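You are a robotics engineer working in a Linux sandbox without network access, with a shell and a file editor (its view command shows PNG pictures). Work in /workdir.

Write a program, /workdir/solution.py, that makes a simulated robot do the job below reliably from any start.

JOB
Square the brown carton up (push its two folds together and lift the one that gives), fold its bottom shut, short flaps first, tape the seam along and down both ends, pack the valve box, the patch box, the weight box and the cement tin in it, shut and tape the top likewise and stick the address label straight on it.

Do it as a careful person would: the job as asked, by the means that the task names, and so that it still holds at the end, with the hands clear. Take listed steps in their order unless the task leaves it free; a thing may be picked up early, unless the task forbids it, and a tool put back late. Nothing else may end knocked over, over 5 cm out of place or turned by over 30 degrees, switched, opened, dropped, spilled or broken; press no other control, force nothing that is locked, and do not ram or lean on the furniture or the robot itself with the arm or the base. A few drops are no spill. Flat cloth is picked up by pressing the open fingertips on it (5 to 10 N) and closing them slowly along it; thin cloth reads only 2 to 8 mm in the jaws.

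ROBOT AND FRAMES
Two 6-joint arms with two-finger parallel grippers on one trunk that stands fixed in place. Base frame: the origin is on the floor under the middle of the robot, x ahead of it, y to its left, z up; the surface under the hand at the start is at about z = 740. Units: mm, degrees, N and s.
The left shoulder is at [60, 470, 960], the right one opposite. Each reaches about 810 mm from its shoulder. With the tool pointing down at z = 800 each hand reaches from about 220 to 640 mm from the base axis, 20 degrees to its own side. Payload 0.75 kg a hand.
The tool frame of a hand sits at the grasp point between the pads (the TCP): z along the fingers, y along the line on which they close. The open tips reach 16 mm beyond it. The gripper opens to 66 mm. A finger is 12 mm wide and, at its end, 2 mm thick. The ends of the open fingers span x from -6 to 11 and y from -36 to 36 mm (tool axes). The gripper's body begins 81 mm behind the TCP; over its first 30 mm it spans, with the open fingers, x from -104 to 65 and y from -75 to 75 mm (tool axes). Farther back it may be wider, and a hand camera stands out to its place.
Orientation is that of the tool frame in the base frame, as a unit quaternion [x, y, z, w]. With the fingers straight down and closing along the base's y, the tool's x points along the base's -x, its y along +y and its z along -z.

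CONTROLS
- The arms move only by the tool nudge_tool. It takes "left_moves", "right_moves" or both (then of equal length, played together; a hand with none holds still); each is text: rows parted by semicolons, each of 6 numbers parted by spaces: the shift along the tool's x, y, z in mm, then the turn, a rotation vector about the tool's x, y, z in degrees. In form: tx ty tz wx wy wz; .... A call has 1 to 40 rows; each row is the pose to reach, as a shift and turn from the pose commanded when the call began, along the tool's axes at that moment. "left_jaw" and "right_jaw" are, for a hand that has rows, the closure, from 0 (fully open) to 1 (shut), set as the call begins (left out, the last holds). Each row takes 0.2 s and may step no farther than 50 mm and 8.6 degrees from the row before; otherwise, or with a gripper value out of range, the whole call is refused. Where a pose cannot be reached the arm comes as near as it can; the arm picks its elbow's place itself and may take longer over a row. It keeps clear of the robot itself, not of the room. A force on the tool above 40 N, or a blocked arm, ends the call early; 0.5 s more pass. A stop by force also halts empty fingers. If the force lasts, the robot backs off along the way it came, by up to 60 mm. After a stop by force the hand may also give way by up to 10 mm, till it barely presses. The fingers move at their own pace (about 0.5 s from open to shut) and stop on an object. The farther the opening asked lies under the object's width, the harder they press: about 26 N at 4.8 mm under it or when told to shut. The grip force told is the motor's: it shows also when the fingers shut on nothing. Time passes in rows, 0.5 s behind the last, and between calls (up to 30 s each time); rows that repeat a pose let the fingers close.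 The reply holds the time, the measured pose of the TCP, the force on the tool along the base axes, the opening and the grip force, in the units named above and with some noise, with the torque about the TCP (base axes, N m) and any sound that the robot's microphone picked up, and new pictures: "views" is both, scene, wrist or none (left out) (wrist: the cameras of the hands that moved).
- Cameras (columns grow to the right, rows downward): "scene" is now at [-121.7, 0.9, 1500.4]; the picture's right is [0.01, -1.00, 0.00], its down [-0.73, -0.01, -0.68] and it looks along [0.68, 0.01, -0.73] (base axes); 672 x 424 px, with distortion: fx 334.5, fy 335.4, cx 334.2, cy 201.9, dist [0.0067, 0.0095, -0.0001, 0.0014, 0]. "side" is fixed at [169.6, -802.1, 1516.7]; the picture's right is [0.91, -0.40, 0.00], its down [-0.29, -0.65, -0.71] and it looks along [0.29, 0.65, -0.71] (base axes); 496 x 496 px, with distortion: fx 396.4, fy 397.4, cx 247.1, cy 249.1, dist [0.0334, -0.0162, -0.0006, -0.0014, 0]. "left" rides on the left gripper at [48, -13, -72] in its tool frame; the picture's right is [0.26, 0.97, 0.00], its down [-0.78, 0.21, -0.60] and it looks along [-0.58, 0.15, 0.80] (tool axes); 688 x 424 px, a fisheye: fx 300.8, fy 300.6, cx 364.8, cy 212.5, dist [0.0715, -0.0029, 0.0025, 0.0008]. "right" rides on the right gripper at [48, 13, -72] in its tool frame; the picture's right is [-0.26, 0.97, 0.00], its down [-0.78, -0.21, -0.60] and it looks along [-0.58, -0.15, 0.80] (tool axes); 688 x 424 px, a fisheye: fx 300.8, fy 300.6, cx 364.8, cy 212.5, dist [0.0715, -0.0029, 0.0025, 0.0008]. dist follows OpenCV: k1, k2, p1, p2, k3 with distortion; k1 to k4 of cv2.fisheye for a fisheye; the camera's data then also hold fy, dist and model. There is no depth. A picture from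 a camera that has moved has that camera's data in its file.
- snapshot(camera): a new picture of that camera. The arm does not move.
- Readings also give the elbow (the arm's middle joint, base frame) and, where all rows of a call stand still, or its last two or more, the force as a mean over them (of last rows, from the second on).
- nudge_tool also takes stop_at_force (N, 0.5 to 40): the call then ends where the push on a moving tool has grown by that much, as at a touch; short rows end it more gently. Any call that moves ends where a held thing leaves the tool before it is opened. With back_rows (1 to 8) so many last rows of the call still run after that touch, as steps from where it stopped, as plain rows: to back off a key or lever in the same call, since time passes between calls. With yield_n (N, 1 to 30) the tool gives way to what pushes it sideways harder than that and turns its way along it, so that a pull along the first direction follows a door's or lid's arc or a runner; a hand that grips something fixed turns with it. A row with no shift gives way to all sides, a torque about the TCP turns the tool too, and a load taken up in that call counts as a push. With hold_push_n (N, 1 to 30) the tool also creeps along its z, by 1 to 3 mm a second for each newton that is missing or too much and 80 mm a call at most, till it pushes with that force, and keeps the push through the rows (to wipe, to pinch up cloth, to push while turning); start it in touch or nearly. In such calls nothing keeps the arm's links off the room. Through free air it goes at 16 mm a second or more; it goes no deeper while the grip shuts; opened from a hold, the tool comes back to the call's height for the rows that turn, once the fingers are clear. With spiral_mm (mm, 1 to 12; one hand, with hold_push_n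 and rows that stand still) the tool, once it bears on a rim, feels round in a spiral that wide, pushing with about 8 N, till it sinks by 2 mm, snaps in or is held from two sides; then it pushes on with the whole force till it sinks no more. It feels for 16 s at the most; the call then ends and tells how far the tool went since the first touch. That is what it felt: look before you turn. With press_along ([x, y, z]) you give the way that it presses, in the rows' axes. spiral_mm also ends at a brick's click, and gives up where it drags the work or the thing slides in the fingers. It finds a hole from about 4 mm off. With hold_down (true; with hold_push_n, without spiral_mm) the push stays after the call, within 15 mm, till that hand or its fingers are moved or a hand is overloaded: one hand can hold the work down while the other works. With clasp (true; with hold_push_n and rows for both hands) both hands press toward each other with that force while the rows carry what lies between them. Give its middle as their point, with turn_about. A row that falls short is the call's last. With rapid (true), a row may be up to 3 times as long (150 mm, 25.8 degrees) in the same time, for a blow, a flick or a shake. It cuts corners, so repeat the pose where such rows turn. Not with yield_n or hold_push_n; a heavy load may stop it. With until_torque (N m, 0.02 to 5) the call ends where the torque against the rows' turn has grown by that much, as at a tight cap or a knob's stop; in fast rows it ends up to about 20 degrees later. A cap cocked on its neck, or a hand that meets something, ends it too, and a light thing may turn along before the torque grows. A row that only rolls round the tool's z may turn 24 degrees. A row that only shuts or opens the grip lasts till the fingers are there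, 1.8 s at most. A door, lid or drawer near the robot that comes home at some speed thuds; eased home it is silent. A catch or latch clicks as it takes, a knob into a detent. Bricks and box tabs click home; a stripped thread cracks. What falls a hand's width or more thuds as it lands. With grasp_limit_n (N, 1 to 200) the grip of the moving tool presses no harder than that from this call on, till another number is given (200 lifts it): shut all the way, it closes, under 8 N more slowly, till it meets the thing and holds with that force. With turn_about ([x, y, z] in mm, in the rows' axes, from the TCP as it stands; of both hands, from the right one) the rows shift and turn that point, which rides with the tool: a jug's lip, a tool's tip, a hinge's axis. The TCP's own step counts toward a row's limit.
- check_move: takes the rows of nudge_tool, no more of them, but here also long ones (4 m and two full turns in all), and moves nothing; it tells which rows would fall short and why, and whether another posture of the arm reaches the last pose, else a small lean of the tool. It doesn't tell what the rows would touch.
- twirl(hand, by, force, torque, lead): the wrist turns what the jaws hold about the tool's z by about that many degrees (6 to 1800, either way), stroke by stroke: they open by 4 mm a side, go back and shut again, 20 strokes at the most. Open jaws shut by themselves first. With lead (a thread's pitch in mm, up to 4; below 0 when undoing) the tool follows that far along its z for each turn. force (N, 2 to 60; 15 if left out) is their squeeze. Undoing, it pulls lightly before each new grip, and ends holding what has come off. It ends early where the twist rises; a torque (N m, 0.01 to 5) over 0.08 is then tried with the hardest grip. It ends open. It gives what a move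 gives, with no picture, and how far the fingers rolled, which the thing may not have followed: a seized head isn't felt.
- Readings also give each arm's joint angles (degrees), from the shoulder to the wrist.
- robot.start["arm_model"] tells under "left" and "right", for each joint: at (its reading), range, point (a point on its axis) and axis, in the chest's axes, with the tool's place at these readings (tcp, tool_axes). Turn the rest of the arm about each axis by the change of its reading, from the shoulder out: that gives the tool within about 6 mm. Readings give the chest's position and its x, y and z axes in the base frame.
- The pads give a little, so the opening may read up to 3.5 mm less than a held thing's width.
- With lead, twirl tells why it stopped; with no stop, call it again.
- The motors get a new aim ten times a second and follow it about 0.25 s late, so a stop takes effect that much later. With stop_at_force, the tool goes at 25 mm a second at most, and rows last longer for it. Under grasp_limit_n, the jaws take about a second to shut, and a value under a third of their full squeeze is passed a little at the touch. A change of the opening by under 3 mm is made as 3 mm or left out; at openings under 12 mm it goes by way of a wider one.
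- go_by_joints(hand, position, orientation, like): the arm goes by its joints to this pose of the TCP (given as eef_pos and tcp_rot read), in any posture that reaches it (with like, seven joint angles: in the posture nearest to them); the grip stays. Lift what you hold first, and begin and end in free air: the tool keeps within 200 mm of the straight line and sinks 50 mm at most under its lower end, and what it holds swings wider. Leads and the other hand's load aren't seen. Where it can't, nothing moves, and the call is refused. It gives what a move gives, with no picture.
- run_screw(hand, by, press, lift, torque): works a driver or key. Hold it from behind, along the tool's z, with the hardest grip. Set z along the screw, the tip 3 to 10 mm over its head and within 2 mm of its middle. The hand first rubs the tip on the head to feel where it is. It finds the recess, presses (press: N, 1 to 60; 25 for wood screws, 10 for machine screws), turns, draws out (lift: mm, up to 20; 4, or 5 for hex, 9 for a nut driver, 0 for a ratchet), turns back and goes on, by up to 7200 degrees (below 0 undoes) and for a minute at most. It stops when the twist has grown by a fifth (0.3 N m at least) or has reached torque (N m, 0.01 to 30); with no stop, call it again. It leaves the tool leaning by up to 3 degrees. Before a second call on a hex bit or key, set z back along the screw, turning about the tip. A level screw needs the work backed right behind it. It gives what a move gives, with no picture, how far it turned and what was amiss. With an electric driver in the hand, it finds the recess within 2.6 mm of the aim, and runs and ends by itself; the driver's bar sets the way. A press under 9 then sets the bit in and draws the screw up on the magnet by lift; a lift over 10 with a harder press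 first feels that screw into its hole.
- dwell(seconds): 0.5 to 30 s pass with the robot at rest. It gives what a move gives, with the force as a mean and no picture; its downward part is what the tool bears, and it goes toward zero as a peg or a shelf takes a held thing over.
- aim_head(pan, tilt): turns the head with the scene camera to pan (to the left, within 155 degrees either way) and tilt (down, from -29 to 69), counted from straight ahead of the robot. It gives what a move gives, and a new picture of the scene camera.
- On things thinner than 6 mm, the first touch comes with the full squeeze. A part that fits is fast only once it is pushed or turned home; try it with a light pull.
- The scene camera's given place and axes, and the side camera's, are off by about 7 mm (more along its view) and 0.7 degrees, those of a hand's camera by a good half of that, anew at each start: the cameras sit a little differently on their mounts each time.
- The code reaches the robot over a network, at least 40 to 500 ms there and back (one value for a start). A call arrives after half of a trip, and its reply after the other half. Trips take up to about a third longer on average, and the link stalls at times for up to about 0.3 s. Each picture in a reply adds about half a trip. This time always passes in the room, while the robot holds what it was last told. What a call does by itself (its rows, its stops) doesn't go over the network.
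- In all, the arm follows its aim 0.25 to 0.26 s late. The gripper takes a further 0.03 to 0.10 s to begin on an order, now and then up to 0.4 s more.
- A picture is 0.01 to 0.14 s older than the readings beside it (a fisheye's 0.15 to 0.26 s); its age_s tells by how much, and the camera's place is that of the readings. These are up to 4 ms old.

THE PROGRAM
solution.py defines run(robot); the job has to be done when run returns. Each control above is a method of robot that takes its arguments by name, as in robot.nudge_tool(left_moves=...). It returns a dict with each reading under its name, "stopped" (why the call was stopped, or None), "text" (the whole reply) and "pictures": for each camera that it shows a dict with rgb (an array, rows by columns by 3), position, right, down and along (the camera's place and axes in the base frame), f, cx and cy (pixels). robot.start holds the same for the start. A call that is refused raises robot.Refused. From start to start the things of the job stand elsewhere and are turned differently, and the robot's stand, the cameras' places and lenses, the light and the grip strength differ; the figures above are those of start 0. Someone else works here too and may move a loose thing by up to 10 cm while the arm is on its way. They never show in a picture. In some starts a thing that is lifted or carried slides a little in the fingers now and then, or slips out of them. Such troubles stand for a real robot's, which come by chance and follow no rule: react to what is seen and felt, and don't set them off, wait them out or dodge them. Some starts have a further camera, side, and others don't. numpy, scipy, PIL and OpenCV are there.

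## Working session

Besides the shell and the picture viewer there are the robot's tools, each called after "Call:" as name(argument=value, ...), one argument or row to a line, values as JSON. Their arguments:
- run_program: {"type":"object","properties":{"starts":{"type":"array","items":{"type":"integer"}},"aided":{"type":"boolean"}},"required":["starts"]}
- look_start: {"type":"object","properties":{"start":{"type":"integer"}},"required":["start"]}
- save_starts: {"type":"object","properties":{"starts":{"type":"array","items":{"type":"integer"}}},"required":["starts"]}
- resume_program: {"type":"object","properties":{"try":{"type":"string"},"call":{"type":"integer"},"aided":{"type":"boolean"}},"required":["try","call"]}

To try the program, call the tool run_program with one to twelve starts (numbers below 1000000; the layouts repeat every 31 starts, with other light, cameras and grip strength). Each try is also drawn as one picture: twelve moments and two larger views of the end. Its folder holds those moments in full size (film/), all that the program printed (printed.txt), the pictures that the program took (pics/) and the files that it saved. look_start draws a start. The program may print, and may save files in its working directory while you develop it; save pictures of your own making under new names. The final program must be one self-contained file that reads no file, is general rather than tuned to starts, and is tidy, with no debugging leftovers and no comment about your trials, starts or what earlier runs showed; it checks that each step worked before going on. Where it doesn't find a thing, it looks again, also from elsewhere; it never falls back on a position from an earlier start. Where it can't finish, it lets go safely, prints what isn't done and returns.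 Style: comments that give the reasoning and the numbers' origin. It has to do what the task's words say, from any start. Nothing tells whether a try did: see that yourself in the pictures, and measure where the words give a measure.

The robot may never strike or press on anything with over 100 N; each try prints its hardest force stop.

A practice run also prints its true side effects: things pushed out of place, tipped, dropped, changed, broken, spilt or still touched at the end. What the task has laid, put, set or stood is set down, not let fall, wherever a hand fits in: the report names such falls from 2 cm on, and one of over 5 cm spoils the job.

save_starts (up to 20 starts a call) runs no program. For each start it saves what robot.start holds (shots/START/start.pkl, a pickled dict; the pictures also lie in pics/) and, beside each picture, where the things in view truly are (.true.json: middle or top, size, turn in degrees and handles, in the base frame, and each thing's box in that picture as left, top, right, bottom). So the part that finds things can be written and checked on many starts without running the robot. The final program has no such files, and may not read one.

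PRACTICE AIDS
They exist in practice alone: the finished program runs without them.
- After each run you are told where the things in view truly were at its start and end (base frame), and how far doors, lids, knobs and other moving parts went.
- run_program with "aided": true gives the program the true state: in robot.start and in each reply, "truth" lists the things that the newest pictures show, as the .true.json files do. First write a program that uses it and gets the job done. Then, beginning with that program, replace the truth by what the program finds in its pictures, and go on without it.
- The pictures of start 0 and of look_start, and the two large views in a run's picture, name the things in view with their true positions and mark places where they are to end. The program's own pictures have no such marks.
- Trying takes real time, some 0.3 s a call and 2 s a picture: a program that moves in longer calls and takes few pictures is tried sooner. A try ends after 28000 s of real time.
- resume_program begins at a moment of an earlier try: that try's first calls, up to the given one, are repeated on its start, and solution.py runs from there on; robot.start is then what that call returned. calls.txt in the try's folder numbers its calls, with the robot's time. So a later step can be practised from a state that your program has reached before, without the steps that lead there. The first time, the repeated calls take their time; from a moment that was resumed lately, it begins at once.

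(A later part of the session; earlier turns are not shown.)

```bash
cd /workdir && cat src/h_job.py src/d_things.py; cat t20.py; cat build.py; cat devtail.py
```

```text
    # ------------------------------------------------------------ taping

    def see_gun(self, camera):
        gun = find_gun(self.bot.see(camera))
        if gun is None and camera != "scene":
            self.bot.clear_off(R)
            gun = find_gun(self.bot.see())
        if gun is None:
            raise Trouble("the tape gun isn't seen")
        log("gun", camera, gun[:3, 3], round(yaw_of(gun)))  # dev
        self.note_gun(gun)

    def see_held_gun(self):
        """The gun shifts in the jaws under load, so its place in them is taken anew before each stretch."""
        bot, arm = self.bot, self.bot.arm[R]
        bot.grip({R: 0}, 1)
        view, model = bot.see(R), held_gun_model(arm.pose)
        for along in (-196, -208, -184):
            x, support = max((fit_edges([view], model, guess, (4, 5, 5, 5), (24, 12, 6, 3))
                              for guess in grid((37, 43, 49), range(-16, 13, 4), [along], (-20, -14, -8))), key=lambda f: f[1])
            log("held", x, "%.2f" % support, "w", arm.width, "roller", (inv(self.top) @ arm.pose @ inv(on_handle(*x)))[:3, 3])  # dev
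            if support > 0.6:
                self.hold, arm.load = x, placed(inv(on_handle(*x)), GUN_BALLS)
                return
        raise Trouble("the tape gun isn't seen in the hand")

    def take_gun(self):
        bot, arm = self.bot, self.bot.arm[R]
        bot.clear_off(R)
        self.see_standing((90, 90, 90, 90))
        for _ in range(3):
            before = self.gun
            bot.travel(R, gun_path(before), 1)
            bot.grip({R: OPEN}, 2)
            self.see_gun(R)
            if gap(before, self.gun)[0] < 30:
                break
        path = gun_path(self.gun)
        bot.travel(R, path[1:], 1)
        bot.settle(R)
        bot.move({R: path[2]}, mm=12)
        bot.settle(R)
        # A light grip lets the gun swing to its stop as it is lifted; only then is it gripped hard.
        bot.grip({R: 0}, 7, grasp_limit_n=14)
        if abs(arm.width - 22) > 5:
            raise Trouble("the tape gun's handle isn't in the jaws")
        bot.move({R: path[3]}, mm=12, rest=2)
        bot.grip({R: 0}, grasp_limit_n=200)
        del self.room.solids["gun"]
        self.see_held_gun()

    def put_gun_back(self):
        bot, arm = self.bot, self.bot.arm[R]
        self.see_held_gun()
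        path = laying_down(self.gun, self.hold)
        bot.travel(R, [shifted(path[0], 50 * Z)] + path, 1)
        bot.settle(R)
        bot.move({R: path}, mm=8, rest=1)
        rep("laid", [R])  # dev
        bot.grip({R: OPEN})
        arm.load = self.hold = None
        bot.move({R: backed(path[-1], 90)}, mm=20)
        self.note_gun(self.gun)
        bot.clear_off(R)
        home = self.gun
        self.see_gun("scene")
        log("gun moved", np.array(gap(home, self.gun)))  # dev

    def roll(self, *stations, mm=8):
        """Takes the roller through stations (along, height, pitch). Tells whether tape was heard coming off."""
        self.bot.heard.clear()
        self.bot.move({R: [rolling(self.top, *s) @ on_handle(*self.hold) for s in stations]}, mm=mm, deg=4)
        arm = self.bot.arm[R]  # dev
        log(vec(*stations[-1]), "lag", self.top[:3, :3].T @ (arm.pose - arm.aim)[:3, 3], arm.width, *self.bot.heard)  # dev
        return "rip" in self.bot.heard

    def press_roller(self, first, step, most):
        """Presses harder step by step till the tape is heard to take, which needs 3 to 5 N. Returns how many steps."""
        arm, way = self.bot.arm[R], self.top[:3, :3] @ unit((0, *step[:2]))
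        for count in range(most):
            if self.roll(first + count * step, mm=4) or (arm.aim - arm.pose)[:3, 3] @ way > 10:
                break
        return count

    def hover(self, *stations):
        self.roll(*stations, mm=16)
        self.bot.settle(R)
        self.see_held_gun()

    def tape_wall(self, end, pitch, heights):
        """The tape takes in stretches of 20 mm, each where the roller presses. The gun points nearly square at the
        wall, as it would twist in the jaws otherwise; the left hand pushes back against it."""
        self.hover((end * 146, heights[0], pitch))
        self.bot.shift({L: 8 * end * self.top[:3, 1]})
        along, step = end * 135, vec(-2.5 * end, 0, 0)
        for height in heights:
            along += step[0] * (self.press_roller(vec(along, height, pitch), step, 9) - 1)

    def lay_tape(self):
        bot, top = self.bot, self.top
        route = [(-200, 20, 135), (-150, -26, 153), (-113, 35, 90), (110, 0, 90), (146, -6, 12), (120, -28, 12), (160, 110, 70)]
        bot.travel(R, [rolling(top, *s) @ on_handle(*self.hold) for s in route], 1)
        bot.move({L: holding_seam(top, -55)}, mm=8)
        self.see_held_gun()
        self.tape_wall(-1, 153, (-26, -6))
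        self.hover((-150, 5, 150), (-140, 38, 115), (-113, 35, 90))
        height = 14 - 2 * self.press_roller(vec(-113, 14, 90), vec(0, -2, 0), 12) - 4
        self.roll((-113, height, 90), (-35, height, 90))
        # The roller holds the flaps while the left hand changes over.
        bot.shift({L: 110 * Z}, mm=15)
        bot.grip({L: 0}, 1)
        bot.travel(L, [holding_aside(top, 50), holding_aside(top, -40)])
        bot.move({L: holding_aside(top, -40)}, mm=8)
        self.roll((110, height, 90))
        self.roll((120, 30, 85), (146, 20, 55), mm=12)
        self.tape_wall(1, 12, (-6, -26))
        kt("taped")  # dev
        # Drawn away from the carton, the tape parts at the blade.
        self.roll((146, -24, 22), (158, 0, 50), (160, 110, 70), mm=12)
        bot.shift({L: 100 * Z}, mm=15)
        bot.clear_off(L)
        bot.travel(R, [rolling(top, -200, 120, 100) @ on_handle(*self.hold)], 1)
        kt("tape"); bot.see(R)  # dev

    # ------------------------------------------------------------ moving the carton

    def clasp(self, path, tilt, opening):
        """Takes the carton between the hands along a path of (axis frame, roll)."""
        bot, way = self.bot, path[0][0][:3, 1]

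        def poses(steps, out):
            return {hand: [clasping(*step, tilt, out)[hand] for step in steps] for hand in (L, R)}

        bot.grip({L: 0, R: opening}, 1)
        for hand, beside in poses(path, 18).items():
            bot.travel(hand, [shifted(beside[0], 70 * Z)] + beside + poses(path[-1:], -10)[hand])
        bot.move(poses(path[:1], 18), mm=20)
        bot.settle(L, R)
        # 13 mm of give between the two arms clasps with about 10 N. Much more would read as a force stop.
        for out in range(-3, -22, -2):
            bot.move(poses(path[:1], out), mm=6, rest=1)
            give = sum(MIRROR[hand] * (arm.aim - arm.pose)[:3, 3] @ way for hand, arm in bot.arm.items())
            log("give", out, round(give, 1), *[arm.force for arm in bot.arm.values()])  # dev
            if give > 13 or give > 7 and max(norm(arm.force) for arm in bot.arm.values()) > 31:
                break
        else:
            raise Trouble("the carton isn't between the hands")
        for k in range(1, len(path), 4):  # dev
            bot.move(poses(path[k:k + 4], out), mm=10, deg=5, rest=1); kt("carried"); rep()  # dev
        # bot.move(poses(path[1:], out), mm=10, deg=5, rest=1)
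        bot.move({hand: beside + [shifted(beside[0], 70 * Z)] for hand, beside in poses(path[-1:], 18).items()}, mm=10)

    def axis(self, top, height):
        return level(*top[:2, 3], yaw_of(top), TABLE + height)

    def slide_to(self, spot, flaps):
        """Slides the standing carton over the bench."""
        height = self.top[2, 3] - TABLE
        goal = self.axis(spot, height)
        for _ in range(4):
            self.bot.clear_off(L, R)
            self.see_standing(flaps, (40, 40), 15)
            far, turn = gap(self.top, goal)
            if far < 14 and turn < 4:
                return
            # On the upright carton the left hand has to slant, to stay over the robot's stand.
            self.clasp([(self.axis(blend(self.top, goal, s), height - 28), 0) for s in np.linspace(0, 1, 5)], 28 if height < 150 else 10, OPEN)
            self.note_standing(goal, FLAP * cos(flaps[0]))
        raise Trouble("the carton won't slide to its place")

    def turn_over(self):
        """Slanted fingertips are slippery, so the hands come nearly square at the walls. The axis lies 75 mm from the
        carton's bottom, which keeps the turning hand off the bench both before and after."""
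        self.slide_to(self.packing_spot, (90, 90, 90, 90))
        low, high, down = (self.axis(self.top, height) for height in (115, 190, 71))
        # With the tips far apart, only one of them would bear if the hand is a degree askew.
        self.clasp([(low, 180)] + [(high, roll) for roll in range(180, -1, -15)] + [(down, 0)], 10, 26)
        self.note_standing(self.axis(self.top, ON_BOTTOM), FLAP)
        self.bot.clear_off(L, R)
        self.see_standing((0, 0, 0, 0), (40, 40), 15)


# ---------------------------------------------------------------- the things
# Sizes were measured on the things themselves. The carton's walls are 240 x 170 inside and 3.5 thick.

HALF_LONG, HALF_SHORT, FLAP = 122.0, 87.0, 85.0     # to the middle of the card
SHORT_DROP = 4.0                                    # the short flaps are hinged this much nearer the middle
ON_FLAPS, ON_BOTTOM = 187.0, 103.0                  # height of the upper long hinges, upside down and upright
FLAT_LONG, FLAT_HALF = 411.0, 136.0


def outline_of(panel):
    return [(panel[k], panel[(k + 1) % 4]) for k in range(4)]


def flat_model(x):
    """The flat carton. x: the middle of its left fold and its yaw; the carton lies toward that frame's -y."""
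    frame = level(*x[:3], TABLE + 9)
    top = np.array([(-FLAT_HALF, 0, -3), (FLAT_HALF, 0, -3), (FLAT_HALF, -FLAT_LONG, 2), (-FLAT_HALF, -FLAT_LONG, 2)])
    slots = [((s * 52, -170, 3), (s * FLAT_HALF, -170, 3)) for s in (1, -1)]
    return at(frame, np.array(outline_of(top) + slots)), at(frame, top[None])


def tube(frame, depth, skew, flaps):
    """Lines and panels of the opened carton. The frame is in the middle of one opening, with y along the seam and
    z out of the carton. flaps: how far the flaps at +y, -y, +x and -x are folded in; skew: degrees off square."""
    wide = (HALF_SHORT + 1) * vec(cos(skew), sin(skew), 0)
    long = (HALF_LONG + 1) * Y
    lines, panels = [], []
    for out, along, drop, angle in zip((long, -long, wide, -wide), (wide, wide, long, long), (SHORT_DROP, SHORT_DROP, 0, 0), flaps):
        inward = -unit(out - along * (out @ along) / (along @ along))
        hinge, foot, side = out - drop * Z, out - (depth - drop * (depth > 150)) * Z, along - 3 * unit(along)
        tip = hinge + FLAP * (Z * cos(angle) + inward * sin(angle))
        panels += [(foot - along, foot + along, hinge + along, hinge - along), (hinge - side, hinge + side, tip + side, tip - side)]
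        lines += [(foot - along, foot + along)] + outline_of(panels[-1])
    lines += [(i * long + j * wide - depth * Z, i * long + j * wide) for i in (1, -1) for j in (1, -1)]
    return at(frame, np.array(lines)), at(frame, np.array(panels))


def standing_model(height):
    """x: place and yaw, skew, and the four upper flaps."""
    return lambda x: tube(level(*x[:3], TABLE + height), height, x[3], x[4:])


def lying_frame(x):
    """The frame of the opening that faces the robot, for a carton on its side. x: place, yaw and skew."""
    return level(*x[:3], TABLE + 2 + HALF_SHORT * cos(x[3])) @ pose(-51 * X, rot(Y, -90))


def lying_model(x):
    return tube(lying_frame(x), ON_FLAPS, x[3], (0, 0, 0, 0))


# The goods: length, width and height, and the colour that each is known by.
VALVE, PATCH, WEIGHT, TIN = "valve box", "patch box", "weight box", "cement tin"
GOODS = {VALVE: (85, 48, 42), PATCH: (80, 52, 32), WEIGHT: (70, 45, 34), TIN: (50, 50, 52)}
COLOUR = {VALVE: "green", PATCH: "red", WEIGHT: "blue", TIN: "yellow"}
# The tape gun lies on its side. Its frame is on the roller, x toward the nose and y toward the roll.
GUN_MIDDLE = TABLE + 29
HANDLE = block((-295, -168), (22, 44), (-17, 17))
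HUB = ring(-105, 59, 37, [25], 20)
# The label lies on the feeder, x toward its heading; the peel bar sticks out beside its free end.
FEEDER_TOP = TABLE + 75
LABEL_HALF = vec(57, 38)
LABEL_WHITE = np.vstack([block((-57, 57), (-38, 38), [0]), block((-32, -24), (-50, 50), [0])])


def corners_of(name):
    a, b, h = GOODS[name]
    return ring(0, 0, a / 2, (0, h), 20) if name == TIN else block((-a / 2, a / 2), (-b / 2, b / 2), (0, h))


def fit_patches(view, outlines, corners, floor, fits_here, yaws):
    """Fits a shape, whose frame is at the height floor, to each patch. Returns (mean miss, frame), best first."""
    found = []
    for outline in outlines:
        middle = view.at_height(outline, floor + corners[:, 2].mean()).mean(0)
        if fits_here(middle) and view.holds(outline, 1).all():
            guesses = [(*(middle - rot(Z, yaw) @ corners.mean(0))[:2], yaw) for yaw in yaws]
            x, miss = fit_outline(view, outline, lambda x: at(level(*x, floor), corners), guesses, vec(99, 99, 60))
            found.append((miss, level(*x, floor)))
    return sorted(found, key=lambda f: f[0])


def find_good(view, name, fits_here, floor=TABLE):
    # The tin's white lid reaches 25 mm from its yellow tag.
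    print_reach = 32 * view.f[0] / (view.eye[2] - floor - GOODS[name][2])
    outlines = blobs(view, COLOUR[name], print_reach)
    return fit_patches(view, outlines, corners_of(name), floor, fits_here, (0,) if name == TIN else (0, 60, 120))


def find_gun(view):
    """The gun's frame from its red handle and its red hub, or None."""
    outlines = blobs(view, "red")
    handles, hubs = (fit_patches(view, outlines, shape - shape.mean(0) * (1, 1, 0), GUN_MIDDLE, lambda p: p[1] < -150, yaws)
                     for shape, yaws in ((HANDLE, (-50, 0, 50)), (HUB, (0,))))
    apart = (HUB.mean(0) - HANDLE.mean(0)) * (1, 1, 0)
    pairs = [(a + b + abs(norm(hub[:3, 3] - handle[:3, 3]) - norm(apart)), handle[:3, 3], hub[:3, 3])
             for a, handle in handles for b, hub in hubs]
    miss, handle, hub = min(pairs, key=lambda p: p[0], default=(99, None, None))
    if miss > 20:
        return None
    turn = rot(Z, math.degrees(math.atan2(*(hub - handle)[1::-1]) - math.atan2(apart[1], apart[0])))
    return pose((handle + hub) / 2 - turn @ (HUB.mean(0) + HANDLE.mean(0)) * (0.5, 0.5, 0), turn)


def rim(radius, height, first, last):
    points = [(-105 + radius * cos(a), 59 + radius * sin(a), height) for a in np.linspace(first, last, 1 + (last - first) // 12)]
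    return list(zip(points, points[1:]))


def held_gun_model(tool):
    """The rims of the tape roll, as far as the holding hand's camera sees them. x: as for on_handle."""
    lines = np.array(rim(55, 24, 100, 290) + rim(38, 24, 110, 280) + rim(55, -24, 140, 260))
    handle = np.array([[(-295, 21, 17), (-166, 21, 17), (-166, 45, 17), (-295, 45, 17)]])
    return lambda x: tuple(at(tool @ inv(on_handle(*x)), part) for part in (lines, handle))


def label_model(height):
    def model(x):
        sheet = at(level(*x, height), np.array([(1, 1, 0), (1, -1, 0), (-1, -1, 0), (-1, 1, 0)]) * (*LABEL_HALF, 0))
        return np.array(outline_of(sheet)), []
    return model


def find_label(view, height, white, yaw, fits_here):
    """The label's frame, or None."""
    found = fit_patches(view, blobs(view, "white"), white, height, fits_here, (yaw - 25, yaw + 25))
    if not found or found[0][0] > 8:
        return None
    x, _ = fit_edges([view], label_model(height), (*found[0][1][:2, 3], yaw_of(found[0][1])), (4, 4, 4), (3, 2))
    return level(*x, height)
exec(open('t17.py').read().split("for front")[0])
I=np.eye(4)
for front in (230,310):
  for P in (level(max(340, front + 80), -70, 20, TABLE + ON_BOTTOM),):
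    walls={'+x':Solid(P,(85,-120,-100),(88,120,85)),'-x':Solid(P,(-88,-120,-100),(-85,120,85)),'+y':Solid(P,(-85,120,-100),(85,123,81)),'-y':Solid(P,(-85,-123,-100),(85,-120,81))}
    for name in GOODS:
        for sl,g in list(grasps(name))[:2]:
            path=packing_path(P,name,g); b=hand_balls(L,[path[1]],GOODS[name][1]+6)
            print(front,name,sl,{k:round(w.clearance(b)) for k,w in walls.items()},[(round(s),int(np.sign(q[4]))) for s,q in ways(L,path)])
    J=Job.__new__(Job); low, high, down = (J.axis(P, height) for height in (115, 190, 71))
    path=[(low, 180)] + [(high, roll) for roll in range(180, -1, -15)] + [(down, 0)]
    for h in (L,R): chk('flip',h,[clasping(*s,10,18)[h] for s in path]+[clasping(*path[-1],10,-10)[h]],0 if h==L else 26)
    T=level(max(378,front+95),-182,40,TABLE+ON_FLAPS)
    for a,b,ht,tl in ((T,P,159,10),(P,T,75,28)):
        path=[(J.axis(blend(a,b,s),ht),0) for s in np.linspace(0,1,5)]
        for h in (L,R): chk('slide',h,[clasping(*s,tl,18)[h] for s in path]+[clasping(*path[-1],tl,-10)[h]],0 if h==L else 66)
    print()
# build.py final | build.py dev [stop=K] [from=RUN[_start]:STAGE] [exp=file] [letgo=1]
import sys,glob,pickle,base64,zlib,re
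src=''.join(open(f).read() for f in sorted(glob.glob('/workdir/src/*.py')))
opt=dict(a.split('=') for a in sys.argv[2:])
if sys.argv[1]=='final':
    # lines that end in "# dev" are logging for development only
    src=''.join(l for l in src.splitlines(True) if not l.rstrip().endswith('# dev'))
else:
    res=None
    if 'from' in opt:
        r,k=opt['from'].split(':'); d=glob.glob('/workdir/runs/%s*'%r); assert len(d)==1,d
        b=open('%s/stage%02d.pkl'%(d[0],int(k)),'rb').read(); res=base64.b64encode(zlib.compress(b))
        print('resume try',d[0].split('/')[-1],'call',pickle.loads(b)[1])
    src+=open('/workdir/devtail.py').read()+'RESUME = %r\nSTOP = %s\nLETGO = %s\n'%(res,opt.get('stop',99),opt.get('letgo',0))
    if 'exp' in opt: src+=open(opt['exp']).read()
open('/workdir/solution.py','w').write(src); compile(src,'solution.py','exec'); print(len(src.splitlines()),'lines')


# ======== development harness (not part of the final program)
import base64, pickle, time, traceback, zlib
np.set_printoptions(precision=1, suppress=True, linewidth=220)
LOG = open("log.txt", "w")
def log(*a):
    print("#%d" % Spy.n, *a, file=LOG); LOG.flush()
class Spy:
    n = 0; T = {}
    def __init__(s, robot):
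        s.r = robot; s.start = robot.start; s.Refused = robot.Refused; s.note(robot.start)
    def note(s, o):
        if o.get("pictures") and "truth" in o:
            Spy.T = {t["name"] + ("2" if t["name"] == "spare tape roll" and t["centre"][1] < -100 else ""): t for t in o["truth"]}
            pickle.dump(Spy.T, open("truth%03d.pkl" % Spy.n, "wb"))
    def __getattr__(s, name):
        def f(**k):
            try: o = getattr(s.r, name)(**k)
            except s.r.Refused as e:
                log("REFUSED", name, str(e)[:200]); raise
            Spy.n += 1; s.note(o)
            extra = [l for l in o["text"].split("\n") if not l.startswith(("t:", "left_", "right_", "chest", "head", "left joints", "right joints", "taken", "stop", "picture", "scene", "left:", "right:"))]
            if extra or o.get("stopped"): log(name, str(o.get("stopped") or "")[:160], " | ".join(extra)[:200])
            return o
        return f
def freeze(o):
    if isinstance(o, (Spy, View)): return None
    if isinstance(o, dict): return {k: freeze(v) for k, v in o.items() if k != "reply"}
    if type(o) in (list, tuple): return type(o)(freeze(v) for v in o)
    if type(o).__name__ in globals() and hasattr(o, "__dict__"): return {"__class__": type(o).__name__, **freeze(vars(o))}
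    return o
def thaw(o):
    if isinstance(o, dict):
        d = {k: thaw(v) for k, v in o.items() if k != "__class__"}
        if "__class__" not in o: return d
        c = globals()[o["__class__"]]; x = c.__new__(c); vars(x).update(d); return x
    if type(o) in (list, tuple): return type(o)(thaw(v) for v in o)
    return o
def truth_carton(T):
    th = None
    for n, s in (("left", 1), ("right", 1), ("back", -1)):
        t = T.get("brown carton %s wall" % n)
        if t: th = t["now"] if s > 0 else 180 - t["now"]
    if th is None: th = 90
    c, s = cos(th), sin(th)
    v = vec(-c, s, 0); n = vec(s, c, 0)
    mid = {"front": -85 * v - 1.75 * Y, "back": 85 * v + 1.75 * Y, "left": 120 * X + 1.75 * n, "right": -120 * X - 1.75 * n}
    a, b = [], []
    for k, m in mid.items():
        t = T.get("brown carton" if k == "front" else "brown carton %s wall" % k)
        if t: a.append(m); b.append(t["centre"])
        for e, sg in (("top", 1), ("bottom", -1)):
            t = T.get("brown carton %s %s flap" % (k, e))
            if t: a.append(m + sg * Z * (51 if k in ("front", "back") else 47)); b.append(t["pivot"])
    if len(a) < 3: return None, th
    a, b = np.array(a), np.array(b, float)
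    r = Rotation.align_vectors(b - b.mean(0), a - a.mean(0))[0].as_matrix()
    return pose(b.mean(0) - r @ a.mean(0), r), th
def carton_words():
    T = Spy.T; K, th = truth_carton(T)
    if K is None: return "no carton in truth"
    fl = " ".join("%s%s=%d" % (k[0] if k != "back" else "k", e[0], T["brown carton %s %s flap" % (k, e)]["now"]) for e in ("bottom", "top") for k in ("left", "right", "front", "back") if "brown carton %s %s flap" % (k, e) in T)
    return "K %s yaw %.1f l_z %.2f h_z %.2f th %.0f %s" % (K[:3, 3], wrap(yaw_of(K) - 90, 180), K[2, 0], K[2, 2], th, fl)
def rep(tag="", hands=(L, R)):
    for h in hands:
        a = JOB.bot.arm[h]
        log(tag, h[0], "at", a.pose[:3, 3], "err", a.pose[:3, 3] - a.aim[:3, 3], logr(a.pose[:3, :3] @ a.aim[:3, :3].T), "F", a.force, "w", a.width)
def kt(tag=""):
    JOB.bot.see(); log(tag, carton_words())
_see = Bot.see
def see(self, camera="scene"):
    v = _see(self, camera)
    cv2.imwrite("s%03d_%s.png" % (Spy.n, camera), v.rgb[:, :, ::-1])
    pickle.dump(({k: x for k, x in vars(v).items() if k not in ("rgb", "tone")}, self.casts[camera], {h: a.pose for h, a in self.arm.items()}), open("s%03d_%s.pkl" % (Spy.n, camera), "wb"))
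    return v
Bot.see = see
_print = print
def print(*a, **k):
    if "file" not in k: log("PRINT", *a)
    _print(*a, **k)
def run(robot):
    global JOB
    spy = Spy(robot); first = 0
    if RESUME:
        first, Spy.n, zero, state = pickle.loads(zlib.decompress(base64.b64decode(RESUME)))
        ZERO.update(zero); JOB = thaw(state); JOB.bot.robot = spy; JOB.bot.heard = []; JOB.bot.take(robot.start)
    else:
        JOB = Job(spy)
    steps = JOB.steps()
    names = [s.__name__ for _, s in steps]
    for k in range(first, len(steps)):
        if k >= STOP: break
        t0 = time.process_time()
        try:
            steps[k][1]()
        except Exception as e:
            log("FAILED", k, names[k], repr(e), [(f.name, f.lineno) for f in traceback.extract_tb(e.__traceback__)][1:])
            _print("FAILED", k, names[k], repr(e)[:200])
            if isinstance(e, Trouble) and LETGO: JOB.let_go()
            return
        log("=== done", k, names[k], "cpu %.0f" % (time.process_time() - t0), "t", JOB.bot.reply.get("t"))
        pickle.dump((k + 1, Spy.n, dict(ZERO), freeze(JOB)), open("stage%02d.pkl" % (k + 1), "wb"))
    if "experiment" in globals():
        try: experiment(JOB)
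        except Exception as e:
            log("FAILED experiment", repr(e), [(f.name, f.lineno) for f in traceback.extract_tb(e.__traceback__)][1:])
        pickle.dump((min(STOP, len(steps)), Spy.n, dict(ZERO), freeze(JOB)), open("stage99.pkl", "wb"))
```

```bash
cd /workdir && cat src/b_view.py; cat t17.py | head -30
```

```text
# ---------------------------------------------------------------- pictures

# Colours are taken as (log R/G, log G/B, mean log): the first two hardly change with light and shade.
# The bench's wood is at this place when grey is at (0, 0); each camera's colour cast is reckoned from it.
WOOD = vec(0.20, 0.31)


class View:
    """One picture with its camera's model."""

    def __init__(self, picture):
        self.rgb = picture["rgb"]
        u, _, vt = np.linalg.svd(np.column_stack([picture["right"], picture["down"], picture["along"]]))
        self.pose = pose(picture["position"], u @ vt)
        self.f = vec(picture["f"], picture.get("fy", picture["f"]))
        self.c = vec(picture["cx"], picture["cy"])
        self.k = np.array(picture.get("dist", np.zeros(5)), float)
        self.fisheye = picture.get("model") == "fisheye"
        r, g, b = np.moveaxis(np.log(self.rgb.astype(np.float32) + 4), 2, 0)
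        self.tone = np.dstack([r - g, g - b, (r + g + b) / 3])

    @property
    def eye(self):
        return self.pose[:3, 3]

    def _bend(self, a):
        k = self.k
        return a * (1 + k[0] * a ** 2 + k[1] * a ** 4 + k[2] * a ** 6 + k[3] * a ** 8)

    def _warp(self, x, y):
        k = self.k
        r2 = np.minimum(x * x + y * y, 4.0)
        g = 1 + r2 * (k[0] + r2 * (k[1] + r2 * k[4]))
        return (x * g + 2 * k[2] * x * y + k[3] * (r2 + 2 * x * x),
                y * g + k[2] * (r2 + 2 * y * y) + 2 * k[3] * x * y)

    def pixel(self, points):
        x, y, z = np.moveaxis(at(inv(self.pose), points), -1, 0)
        if self.fisheye:
            r = np.hypot(x, y) + 1e-9
            g = self._bend(np.minimum(np.arctan2(r, z), 1.7)) / r
            u, v = x * g, y * g
        else:
            z = np.maximum(z, 1.0)
            u, v = self._warp(x / z, y / z)
        return np.stack([u, v], -1) * self.f + self.c

    def ray(self, pixels):
        u, v = np.moveaxis((np.asarray(pixels, float) - self.c) / self.f, -1, 0)
        if self.fisheye:
            a = r = np.hypot(u, v) + 1e-9
            for _ in range(12):
                a = a - 0.8 * (self._bend(a) - r)
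            d = np.stack([u / r * np.sin(a), v / r * np.sin(a), np.cos(a)], -1)
        else:
            x, y = u, v
            for _ in range(8):
                a, b = self._warp(x, y)
                x, y = x + u - a, y + v - b
            d = np.stack([x, y, np.ones_like(x)], -1)
            d /= np.linalg.norm(d, axis=-1, keepdims=True)
        return d @ self.pose[:3, :3].T

    def at_height(self, pixels, z):
        d = self.ray(pixels)
        return self.eye + d * ((z - self.eye[2]) / np.minimum(d[..., 2], -1e-3))[..., None]

    def holds(self, pixels, margin=2):
        return np.all((pixels > margin) & (pixels < vec(*self.rgb.shape[1::-1]) - 1 - margin), -1)

    def read(self, pixels, image=None):
        image = self.tone if image is None else image
        rows = pixels.reshape(-1, pixels.shape[-2], 2).astype(np.float32)
        values = cv2.remap(image, rows[..., 0], rows[..., 1], cv2.INTER_LINEAR, borderMode=cv2.BORDER_REPLICATE)
        return values.reshape(pixels.shape[:-1] + image.shape[2:])


def colour_cast(views):
    """What a camera adds to the tones, from the warm part of what it shows of the bench."""
    bench = grid(range(310, 620, 6), range(-700, 330, 6), [TABLE])
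    tones = np.vstack([v.read(p[v.holds(p)]) for v in views for p in [v.pixel(bench)] if v.holds(p).any()])
    wood = tones[tones[:, :2].sum(1) > 0.25]
    return (np.median(wood, 0) - vec(*WOOD, 0)).astype(np.float32)


def colour_mask(view, name):
    """Bounds between the printed colours and the wood, which lie 0.3 or more apart in tone."""
    u, v, light = np.moveaxis(cv2.GaussianBlur(view.tone, (0, 0), 0.6), 2, 0)
    return {"green": (u < -0.15) & (v > -0.02) & (light > -1.6),
            "blue": (u < -0.08) & (v < -0.2 + 0.3 * np.minimum(0, light + 1.2)),
            "red": (u > 0.36) & (v < 0.02 + 0.45 * u - 0.1 * u * u),
            "yellow": (v > 0.62) & (u < 0.04 + 0.25 * v) & (u > -0.1),
            "white": (light > 0.1) & (u < 0.13) & (u > -0.2) & (v < 0.16) & (v > -0.2),
            "wood": (np.abs(u - WOOD[0]) < 0.12) & (np.abs(v - WOOD[1]) < 0.17) & (light > -1.1)}[name]


def disc(size):
    return cv2.getStructuringElement(cv2.MORPH_ELLIPSE, (int(size) | 1,) * 2)


def blobs(view, name, with_print=0):
    """Outlines (pixels) of the patches of a colour. White that touches one and reaches no farther than with_print
    pixels from it is print, and belongs to it."""
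    mask = colour_mask(view, name).astype(np.uint8)
    mask &= cv2.morphologyEx(mask, cv2.MORPH_OPEN, np.ones((2, 2), np.uint8))
    if with_print:
        away = cv2.distanceTransform(1 - mask, cv2.DIST_L2, 3)
        whites, count = ndimage.label(colour_mask(view, "white"))
        index = np.arange(count + 1)
        belongs = (ndimage.minimum(away, whites, index) < 4.5) & (ndimage.maximum(away, whites, index) < with_print) & (index > 0)
        mask |= belongs[whites]
    count, groups = cv2.connectedComponents(cv2.dilate(mask, disc(5 if view.fisheye else 3)))
    groups *= mask
    found = [np.argwhere(groups == k)[:, ::-1] for k in np.flatnonzero(np.bincount(groups.ravel(), minlength=count) > 25) if k]
    return [cv2.convexHull(p.astype(np.int32))[:, 0].astype(float) for p in found]


def fit_outline(view, outline, shape, guesses, spread):
    """Fits a convex shape to a patch: in each of 24 directions both must reach equally far.

    shape(x) gives the shape's corners. Returns x and the mean miss in mm."""
    rays = view.ray(outline)
    frame = axes(rays.mean(0), view.pose[:3, 1])
    compass = ring(0, 0, 1, [0], 24)[:, :2].T

    def reach(directions):
        p = directions @ frame
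        return (p[:, :2] / p[:, 2:] @ compass).max(0)

    seen = reach(rays) + 0.5 / view.f[0]
    far = norm(shape(guesses[0]).mean(0) - view.eye)
    blur = max(1.0, 0.6 * far / view.f[0])

    def fit(x0):
        def misses(x):
            return np.r_[far * (reach(shape(x) - view.eye) - seen), (x - x0) / spread]
        result = least_squares(misses, x0, loss="soft_l1", f_scale=blur, max_nfev=30)
        return result.x, float(np.abs(result.fun[:24]).mean())

    return min((fit(np.array(x0, float)) for x0 in guesses), key=lambda f: f[1])


# ---------------------------------------------------------------- models of flat panels, fitted by their edges

def dots(lines, counts):
    """Points spread along lines (n x 2 x 3), and the lines' directions there."""
    which = np.repeat(np.arange(len(lines)), counts)
    share = np.concatenate([(np.arange(n) + 1.0) / (n + 1) for n in counts])[:, None]
    run = (lines[:, 1] - lines[:, 0])[which]
    return lines[which, 0] + share * run, run / np.linalg.norm(run, axis=1, keepdims=True)


def dot_counts(lines, step):
    return np.maximum(2, np.linalg.norm(lines[:, 1] - lines[:, 0], axis=1) // step).astype(int)


def unhidden(eye, points, panels):
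    """Which points no panel (a parallelogram of four corners) hides. A panel doesn't hide what lies on it."""
    free = np.ones(len(points), bool)
    sight = points - eye
    far = np.linalg.norm(sight, axis=1)
    for corner, a, _, b in panels:
        frame = np.linalg.inv(np.column_stack([a - corner, b - corner, unit(np.cross(a - corner, b - corner))]))
        e, d = frame @ (eye - corner), sight @ frame.T
        s = -e[2] / np.where(np.abs(d[:, 2]) < 1e-9, 1e-9, d[:, 2])
        hit = e[:2] + s[:, None] * d[:, :2]
        free &= ~((s > 0) & ((1 - s) * far > 6) & np.all((hit > 0) & (hit < 1), 1))
    return free


# Card against wood differs little in hue and card against card not at all, so hue counts double and light counts.
EDGE_WEIGHTS = np.float32([2.5, 1.5, 1.0])


def is_robot(tones):
    """The arms are dark and grey."""
    return (tones[..., 2] < -0.35) & (tones[..., 0] + tones[..., 1] < 0.2)


def across(view, points, along):
    pixels = view.pixel(points)
    d = view.pixel(points + along) - pixels
    d /= np.linalg.norm(d, axis=1, keepdims=True) + 1e-9
    return pixels, d, d[:, ::-1] * (-1, 1)


def edge_marks(view, pixels, tangent, normal, span):
    """Across each point: where the tone changes fastest (pixels off), and how much each such place counts."""
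    steps = np.arange(-span - 3, span + 3.1)
    spots = (pixels[:, None, None] + steps[None, :, None, None] * normal[:, None, None]
             + vec(-2, -1, 0, 1, 2)[None, None, :, None] * tangent[:, None, None])
    tones = view.read(spots.reshape(len(pixels), -1, 2)).reshape(len(pixels), len(steps), 5, 3).mean(2)
    slope = np.linalg.norm(ndimage.gaussian_filter1d(tones, 0.8, 1, order=1) * EDGE_WEIGHTS, axis=2)
    before, here, after = slope[:, 2:-4], slope[:, 3:-3], slope[:, 4:-2]
    peak = (here >= before) & (here > after)
    offsets = steps[3:-3] + np.clip((after - before) / (2 * (2 * here - before - after) + 1e-6), -0.5, 0.5)
    hidden = is_robot(tones[:, :-6]) & is_robot(tones[:, 6:])
    return offsets, peak * ~hidden * here ** 2 / (here ** 2 + 0.06 ** 2), ~hidden[:, span]


def fit_edges(views, model, x0, spread, spans=(8, 4, 2)):
    """Moves a model onto the edges in the pictures. model(x) gives its lines and its panels.

    Every edge near a model point pulls, in a window that narrows, so that wood grain and print are outvoted.
    Returns x and how well the visible points lie on edges (0 to 1)."""
    x0, spread = np.array(x0, float), np.array(spread, float)
    x, counts, support = x0.copy(), dot_counts(model(x0)[0], 7), 0.0
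    for span in spans:
        lines, panels = model(x)
        points, along = dots(lines, counts)
        moved = [dots(model(x + 0.1 * e)[0], counts)[0] for e in np.eye(len(x))]
        slopes, offsets, weights = [], [], []
        for view in views:
            pixels, tangent, normal = across(view, points, along)
            use = np.flatnonzero(unhidden(view.eye, points, panels) & view.holds(pixels, 4))
            if len(use):
                off, weight, free = edge_marks(view, pixels[use], tangent[use], normal[use], span)
                slope = np.column_stack([np.sum((view.pixel(m) - pixels) * normal, 1) / 0.1 for m in moved])
                slopes.append(slope[use][free])
                offsets.append(off[free])
                weights.append(weight[free])
        if sum(map(len, slopes)) < 15:
            return x, 0.0
        slopes, offsets, weights = np.vstack(slopes), np.vstack(offsets), np.vstack(weights)
        step = np.zeros(len(x))
        for width in np.geomspace(span / 2, max(0.8, span / 5), 10):
            pull = weights * np.exp(-0.5 * ((offsets - (slopes @ step)[:, None]) / width) ** 2)
            share = pull / (pull.sum(1, keepdims=True) + 0.25)
            # Neighbouring points see the same edge, so four of them count as one against the first guess.
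            firm, aim = share.sum(1) / (4 * width ** 2), (share * offsets).sum(1) / (4 * width ** 2)
            step = np.linalg.solve((slopes.T * firm) @ slopes + np.diag(spread ** -2),
                                   slopes.T @ aim + (x0 - x) / spread ** 2)
        x, support = x + step, float(pull.max(1).mean())
    return x, support


def edge_maps(view):
    """For eight directions, how strong an edge runs that way near each pixel; and how rough the picture is there."""
    tone = cv2.GaussianBlur(view.tone, (0, 0), 1.0) * EDGE_WEIGHTS
    gx, gy = cv2.Sobel(tone, -1, 1, 0) / 8, cv2.Sobel(tone, -1, 0, 1) / 8
    maps = []
    for k in range(8):
        c, s = cos(22.5 * k), sin(22.5 * k)
        net = np.linalg.norm(c * gx + s * gy, axis=2) - np.linalg.norm(c * gy - s * gx, axis=2)
        net = np.maximum(net, 0) ** 2
        maps.append(cv2.GaussianBlur(net / (net + 0.05 ** 2), (0, 0), 1.2))
    rough = cv2.GaussianBlur(np.hypot(gx[..., 2], gy[..., 2]), (0, 0), 1.5)
    warm = view.tone[..., 0] + view.tone[..., 1]
    rough = np.where(is_robot(view.tone), 0.5, np.maximum(rough / (rough + 0.015), warm < 0.2))
    return np.array(maps), rough


def search_edges(view, model, x0, reach, turn, keep=3):
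    """The best rough places (x, y and yaw, the first three of x) of a plain brown model: edges on its lines,
    and no texture on its panels."""
    maps, rough = edge_maps(view)
    limit = np.array(rough.shape[::-1]) - 1
    shifts = grid(np.arange(-reach[0], reach[0] + 1, 6), np.arange(-reach[1], reach[1] + 1, 6), [0])
    found = []
    for yaw in np.arange(-turn, turn + 1, 3):
        x = np.array(x0, float)
        x[2] += yaw
        lines, panels = model(x)
        points, along = dots(lines, dot_counts(lines, 22))
        use = unhidden(view.eye, points, panels)
        normal = across(view, points[use], along[use])[2]
        way = np.round(np.degrees(np.arctan2(normal[:, 1], normal[:, 0])) / 22.5).astype(int) % 8
        inner = np.array([c + i * (a - c) + j * (b - c) for c, a, _, b in panels for i in (0.15, 0.5, 0.85) for j in (0.2, 0.8)])
        inner = inner[unhidden(view.eye, inner, panels)]
        u, v = np.moveaxis(np.clip(view.pixel(shifts[:, None] + np.vstack([points[use], inner])) + 0.5, 0, limit).astype(int), 2, 0)
        n = len(way)
        score = maps[way, v[:, :n], u[:, :n]].mean(1) - 0.6 * rough[v[:, n:], u[:, n:]].mean(1)
        for k in np.argsort(-score)[:20]:
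            found.append((score[k], np.r_[x[:2] + shifts[k, :2], x[2:]]))
    best = []
    for _, x in sorted(found, key=lambda f: -f[0]):
        if len(best) < keep and all(norm((x - other)[:3] * (1, 1, 2)) > 13 for other in best):
            best.append(x)
    return best


def locate(view, model, guesses, reach, turn, spread):
    """Searches round each guess and fits the model. Returns x and its support."""
    fits = [fit_edges([view], model, x, spread, (5, 3)) for guess in guesses for x in search_edges(view, model, guess, reach, turn)]
    return max((fit_edges([view], model, x, spread, (4, 2, 2)) for x, _ in sorted(fits, key=lambda f: -f[1])[:2]), key=lambda f: f[1])
exec(open('mock.py').read().split("if __name__")[0])
H=on_handle(48,-1.5,-196,-12.5)
room=Room(); room.solids['table']=[Solid(np.eye(4),(0,-900,0),(1000,900,740))]
def chk(name,hand,path,jaw=OPEN,bend=None,load=None):
    w=ways(hand,path,bend)
    if not w: print(name,hand,'NO WAY'); return
    s,q=max(w,key=lambda o:o[0]); qs=follow(hand,chain(path,30,8),q); a=Arm(hand); a.jaw=jaw; a.load=load
    b=np.vstack([arm_balls(a,q) for q in qs])
    print('  %s %s slack %.0f bend %d stand %.0f table %.0f'%(name,hand[0],s,np.sign(q[4]),room.clearance(b,only=['stand']),room.clearance(b,only=['table'])),end=';')
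for front in (230,310):
    J=Job.__new__(Job); T=level(max(378,front+95),-182,40,TABLE+ON_FLAPS); P=level(max(340, front + 80), -70, 20, TABLE + ON_BOTTOM); T2=shifted(T,-84*Z)
    print(front)
    for a,b,turn in ((T,P,True),(P,T2,False)):
        J.top=a; path=J.clasp_path(b,turn); poses=[clasping(*path[0], 30)] + [clasping(axis, roll, -11) for axis, roll in path] + [clasping(*path[-1], 30)]
        for h in (L,R): chk('clasp',h,[p[h] for p in poses])
    print(); top=T2
    for h in (L,R): chk('short',h,[pushing_short(top,h,0,40)]+[pushing_short(top,h,a) for a in (0,40,80,120)])
    chk('wedge',R,[wedging(top, 120), wedging(top, -33), straddling(top, 0, 60), straddling(top, 90, 60), straddling(top, 90, -45)]); print()
    chk('pinch',L,[pinching(top, 0, -45)] + [pinching(top, angle) for angle in (0, 40, 80,66)]+[pinching(top,66,-45)],10)
    chk('seam',L,[holding_seam(top, 50), holding_seam(top, 0)]); chk('aside',L,[holding_aside(top, 50), holding_aside(top, 0)],0); print()
    chk('tape',R,[rolling(top,*s)@H for s in [(-200, 20, 135), (-150, -26, 153), (-113, 35, 90), (110, 0, 90), (146, -6, 12), (130, -26, 12), (160, 110, 70)]],22,1,placed(inv(H),GUN_BALLS)); print()
```

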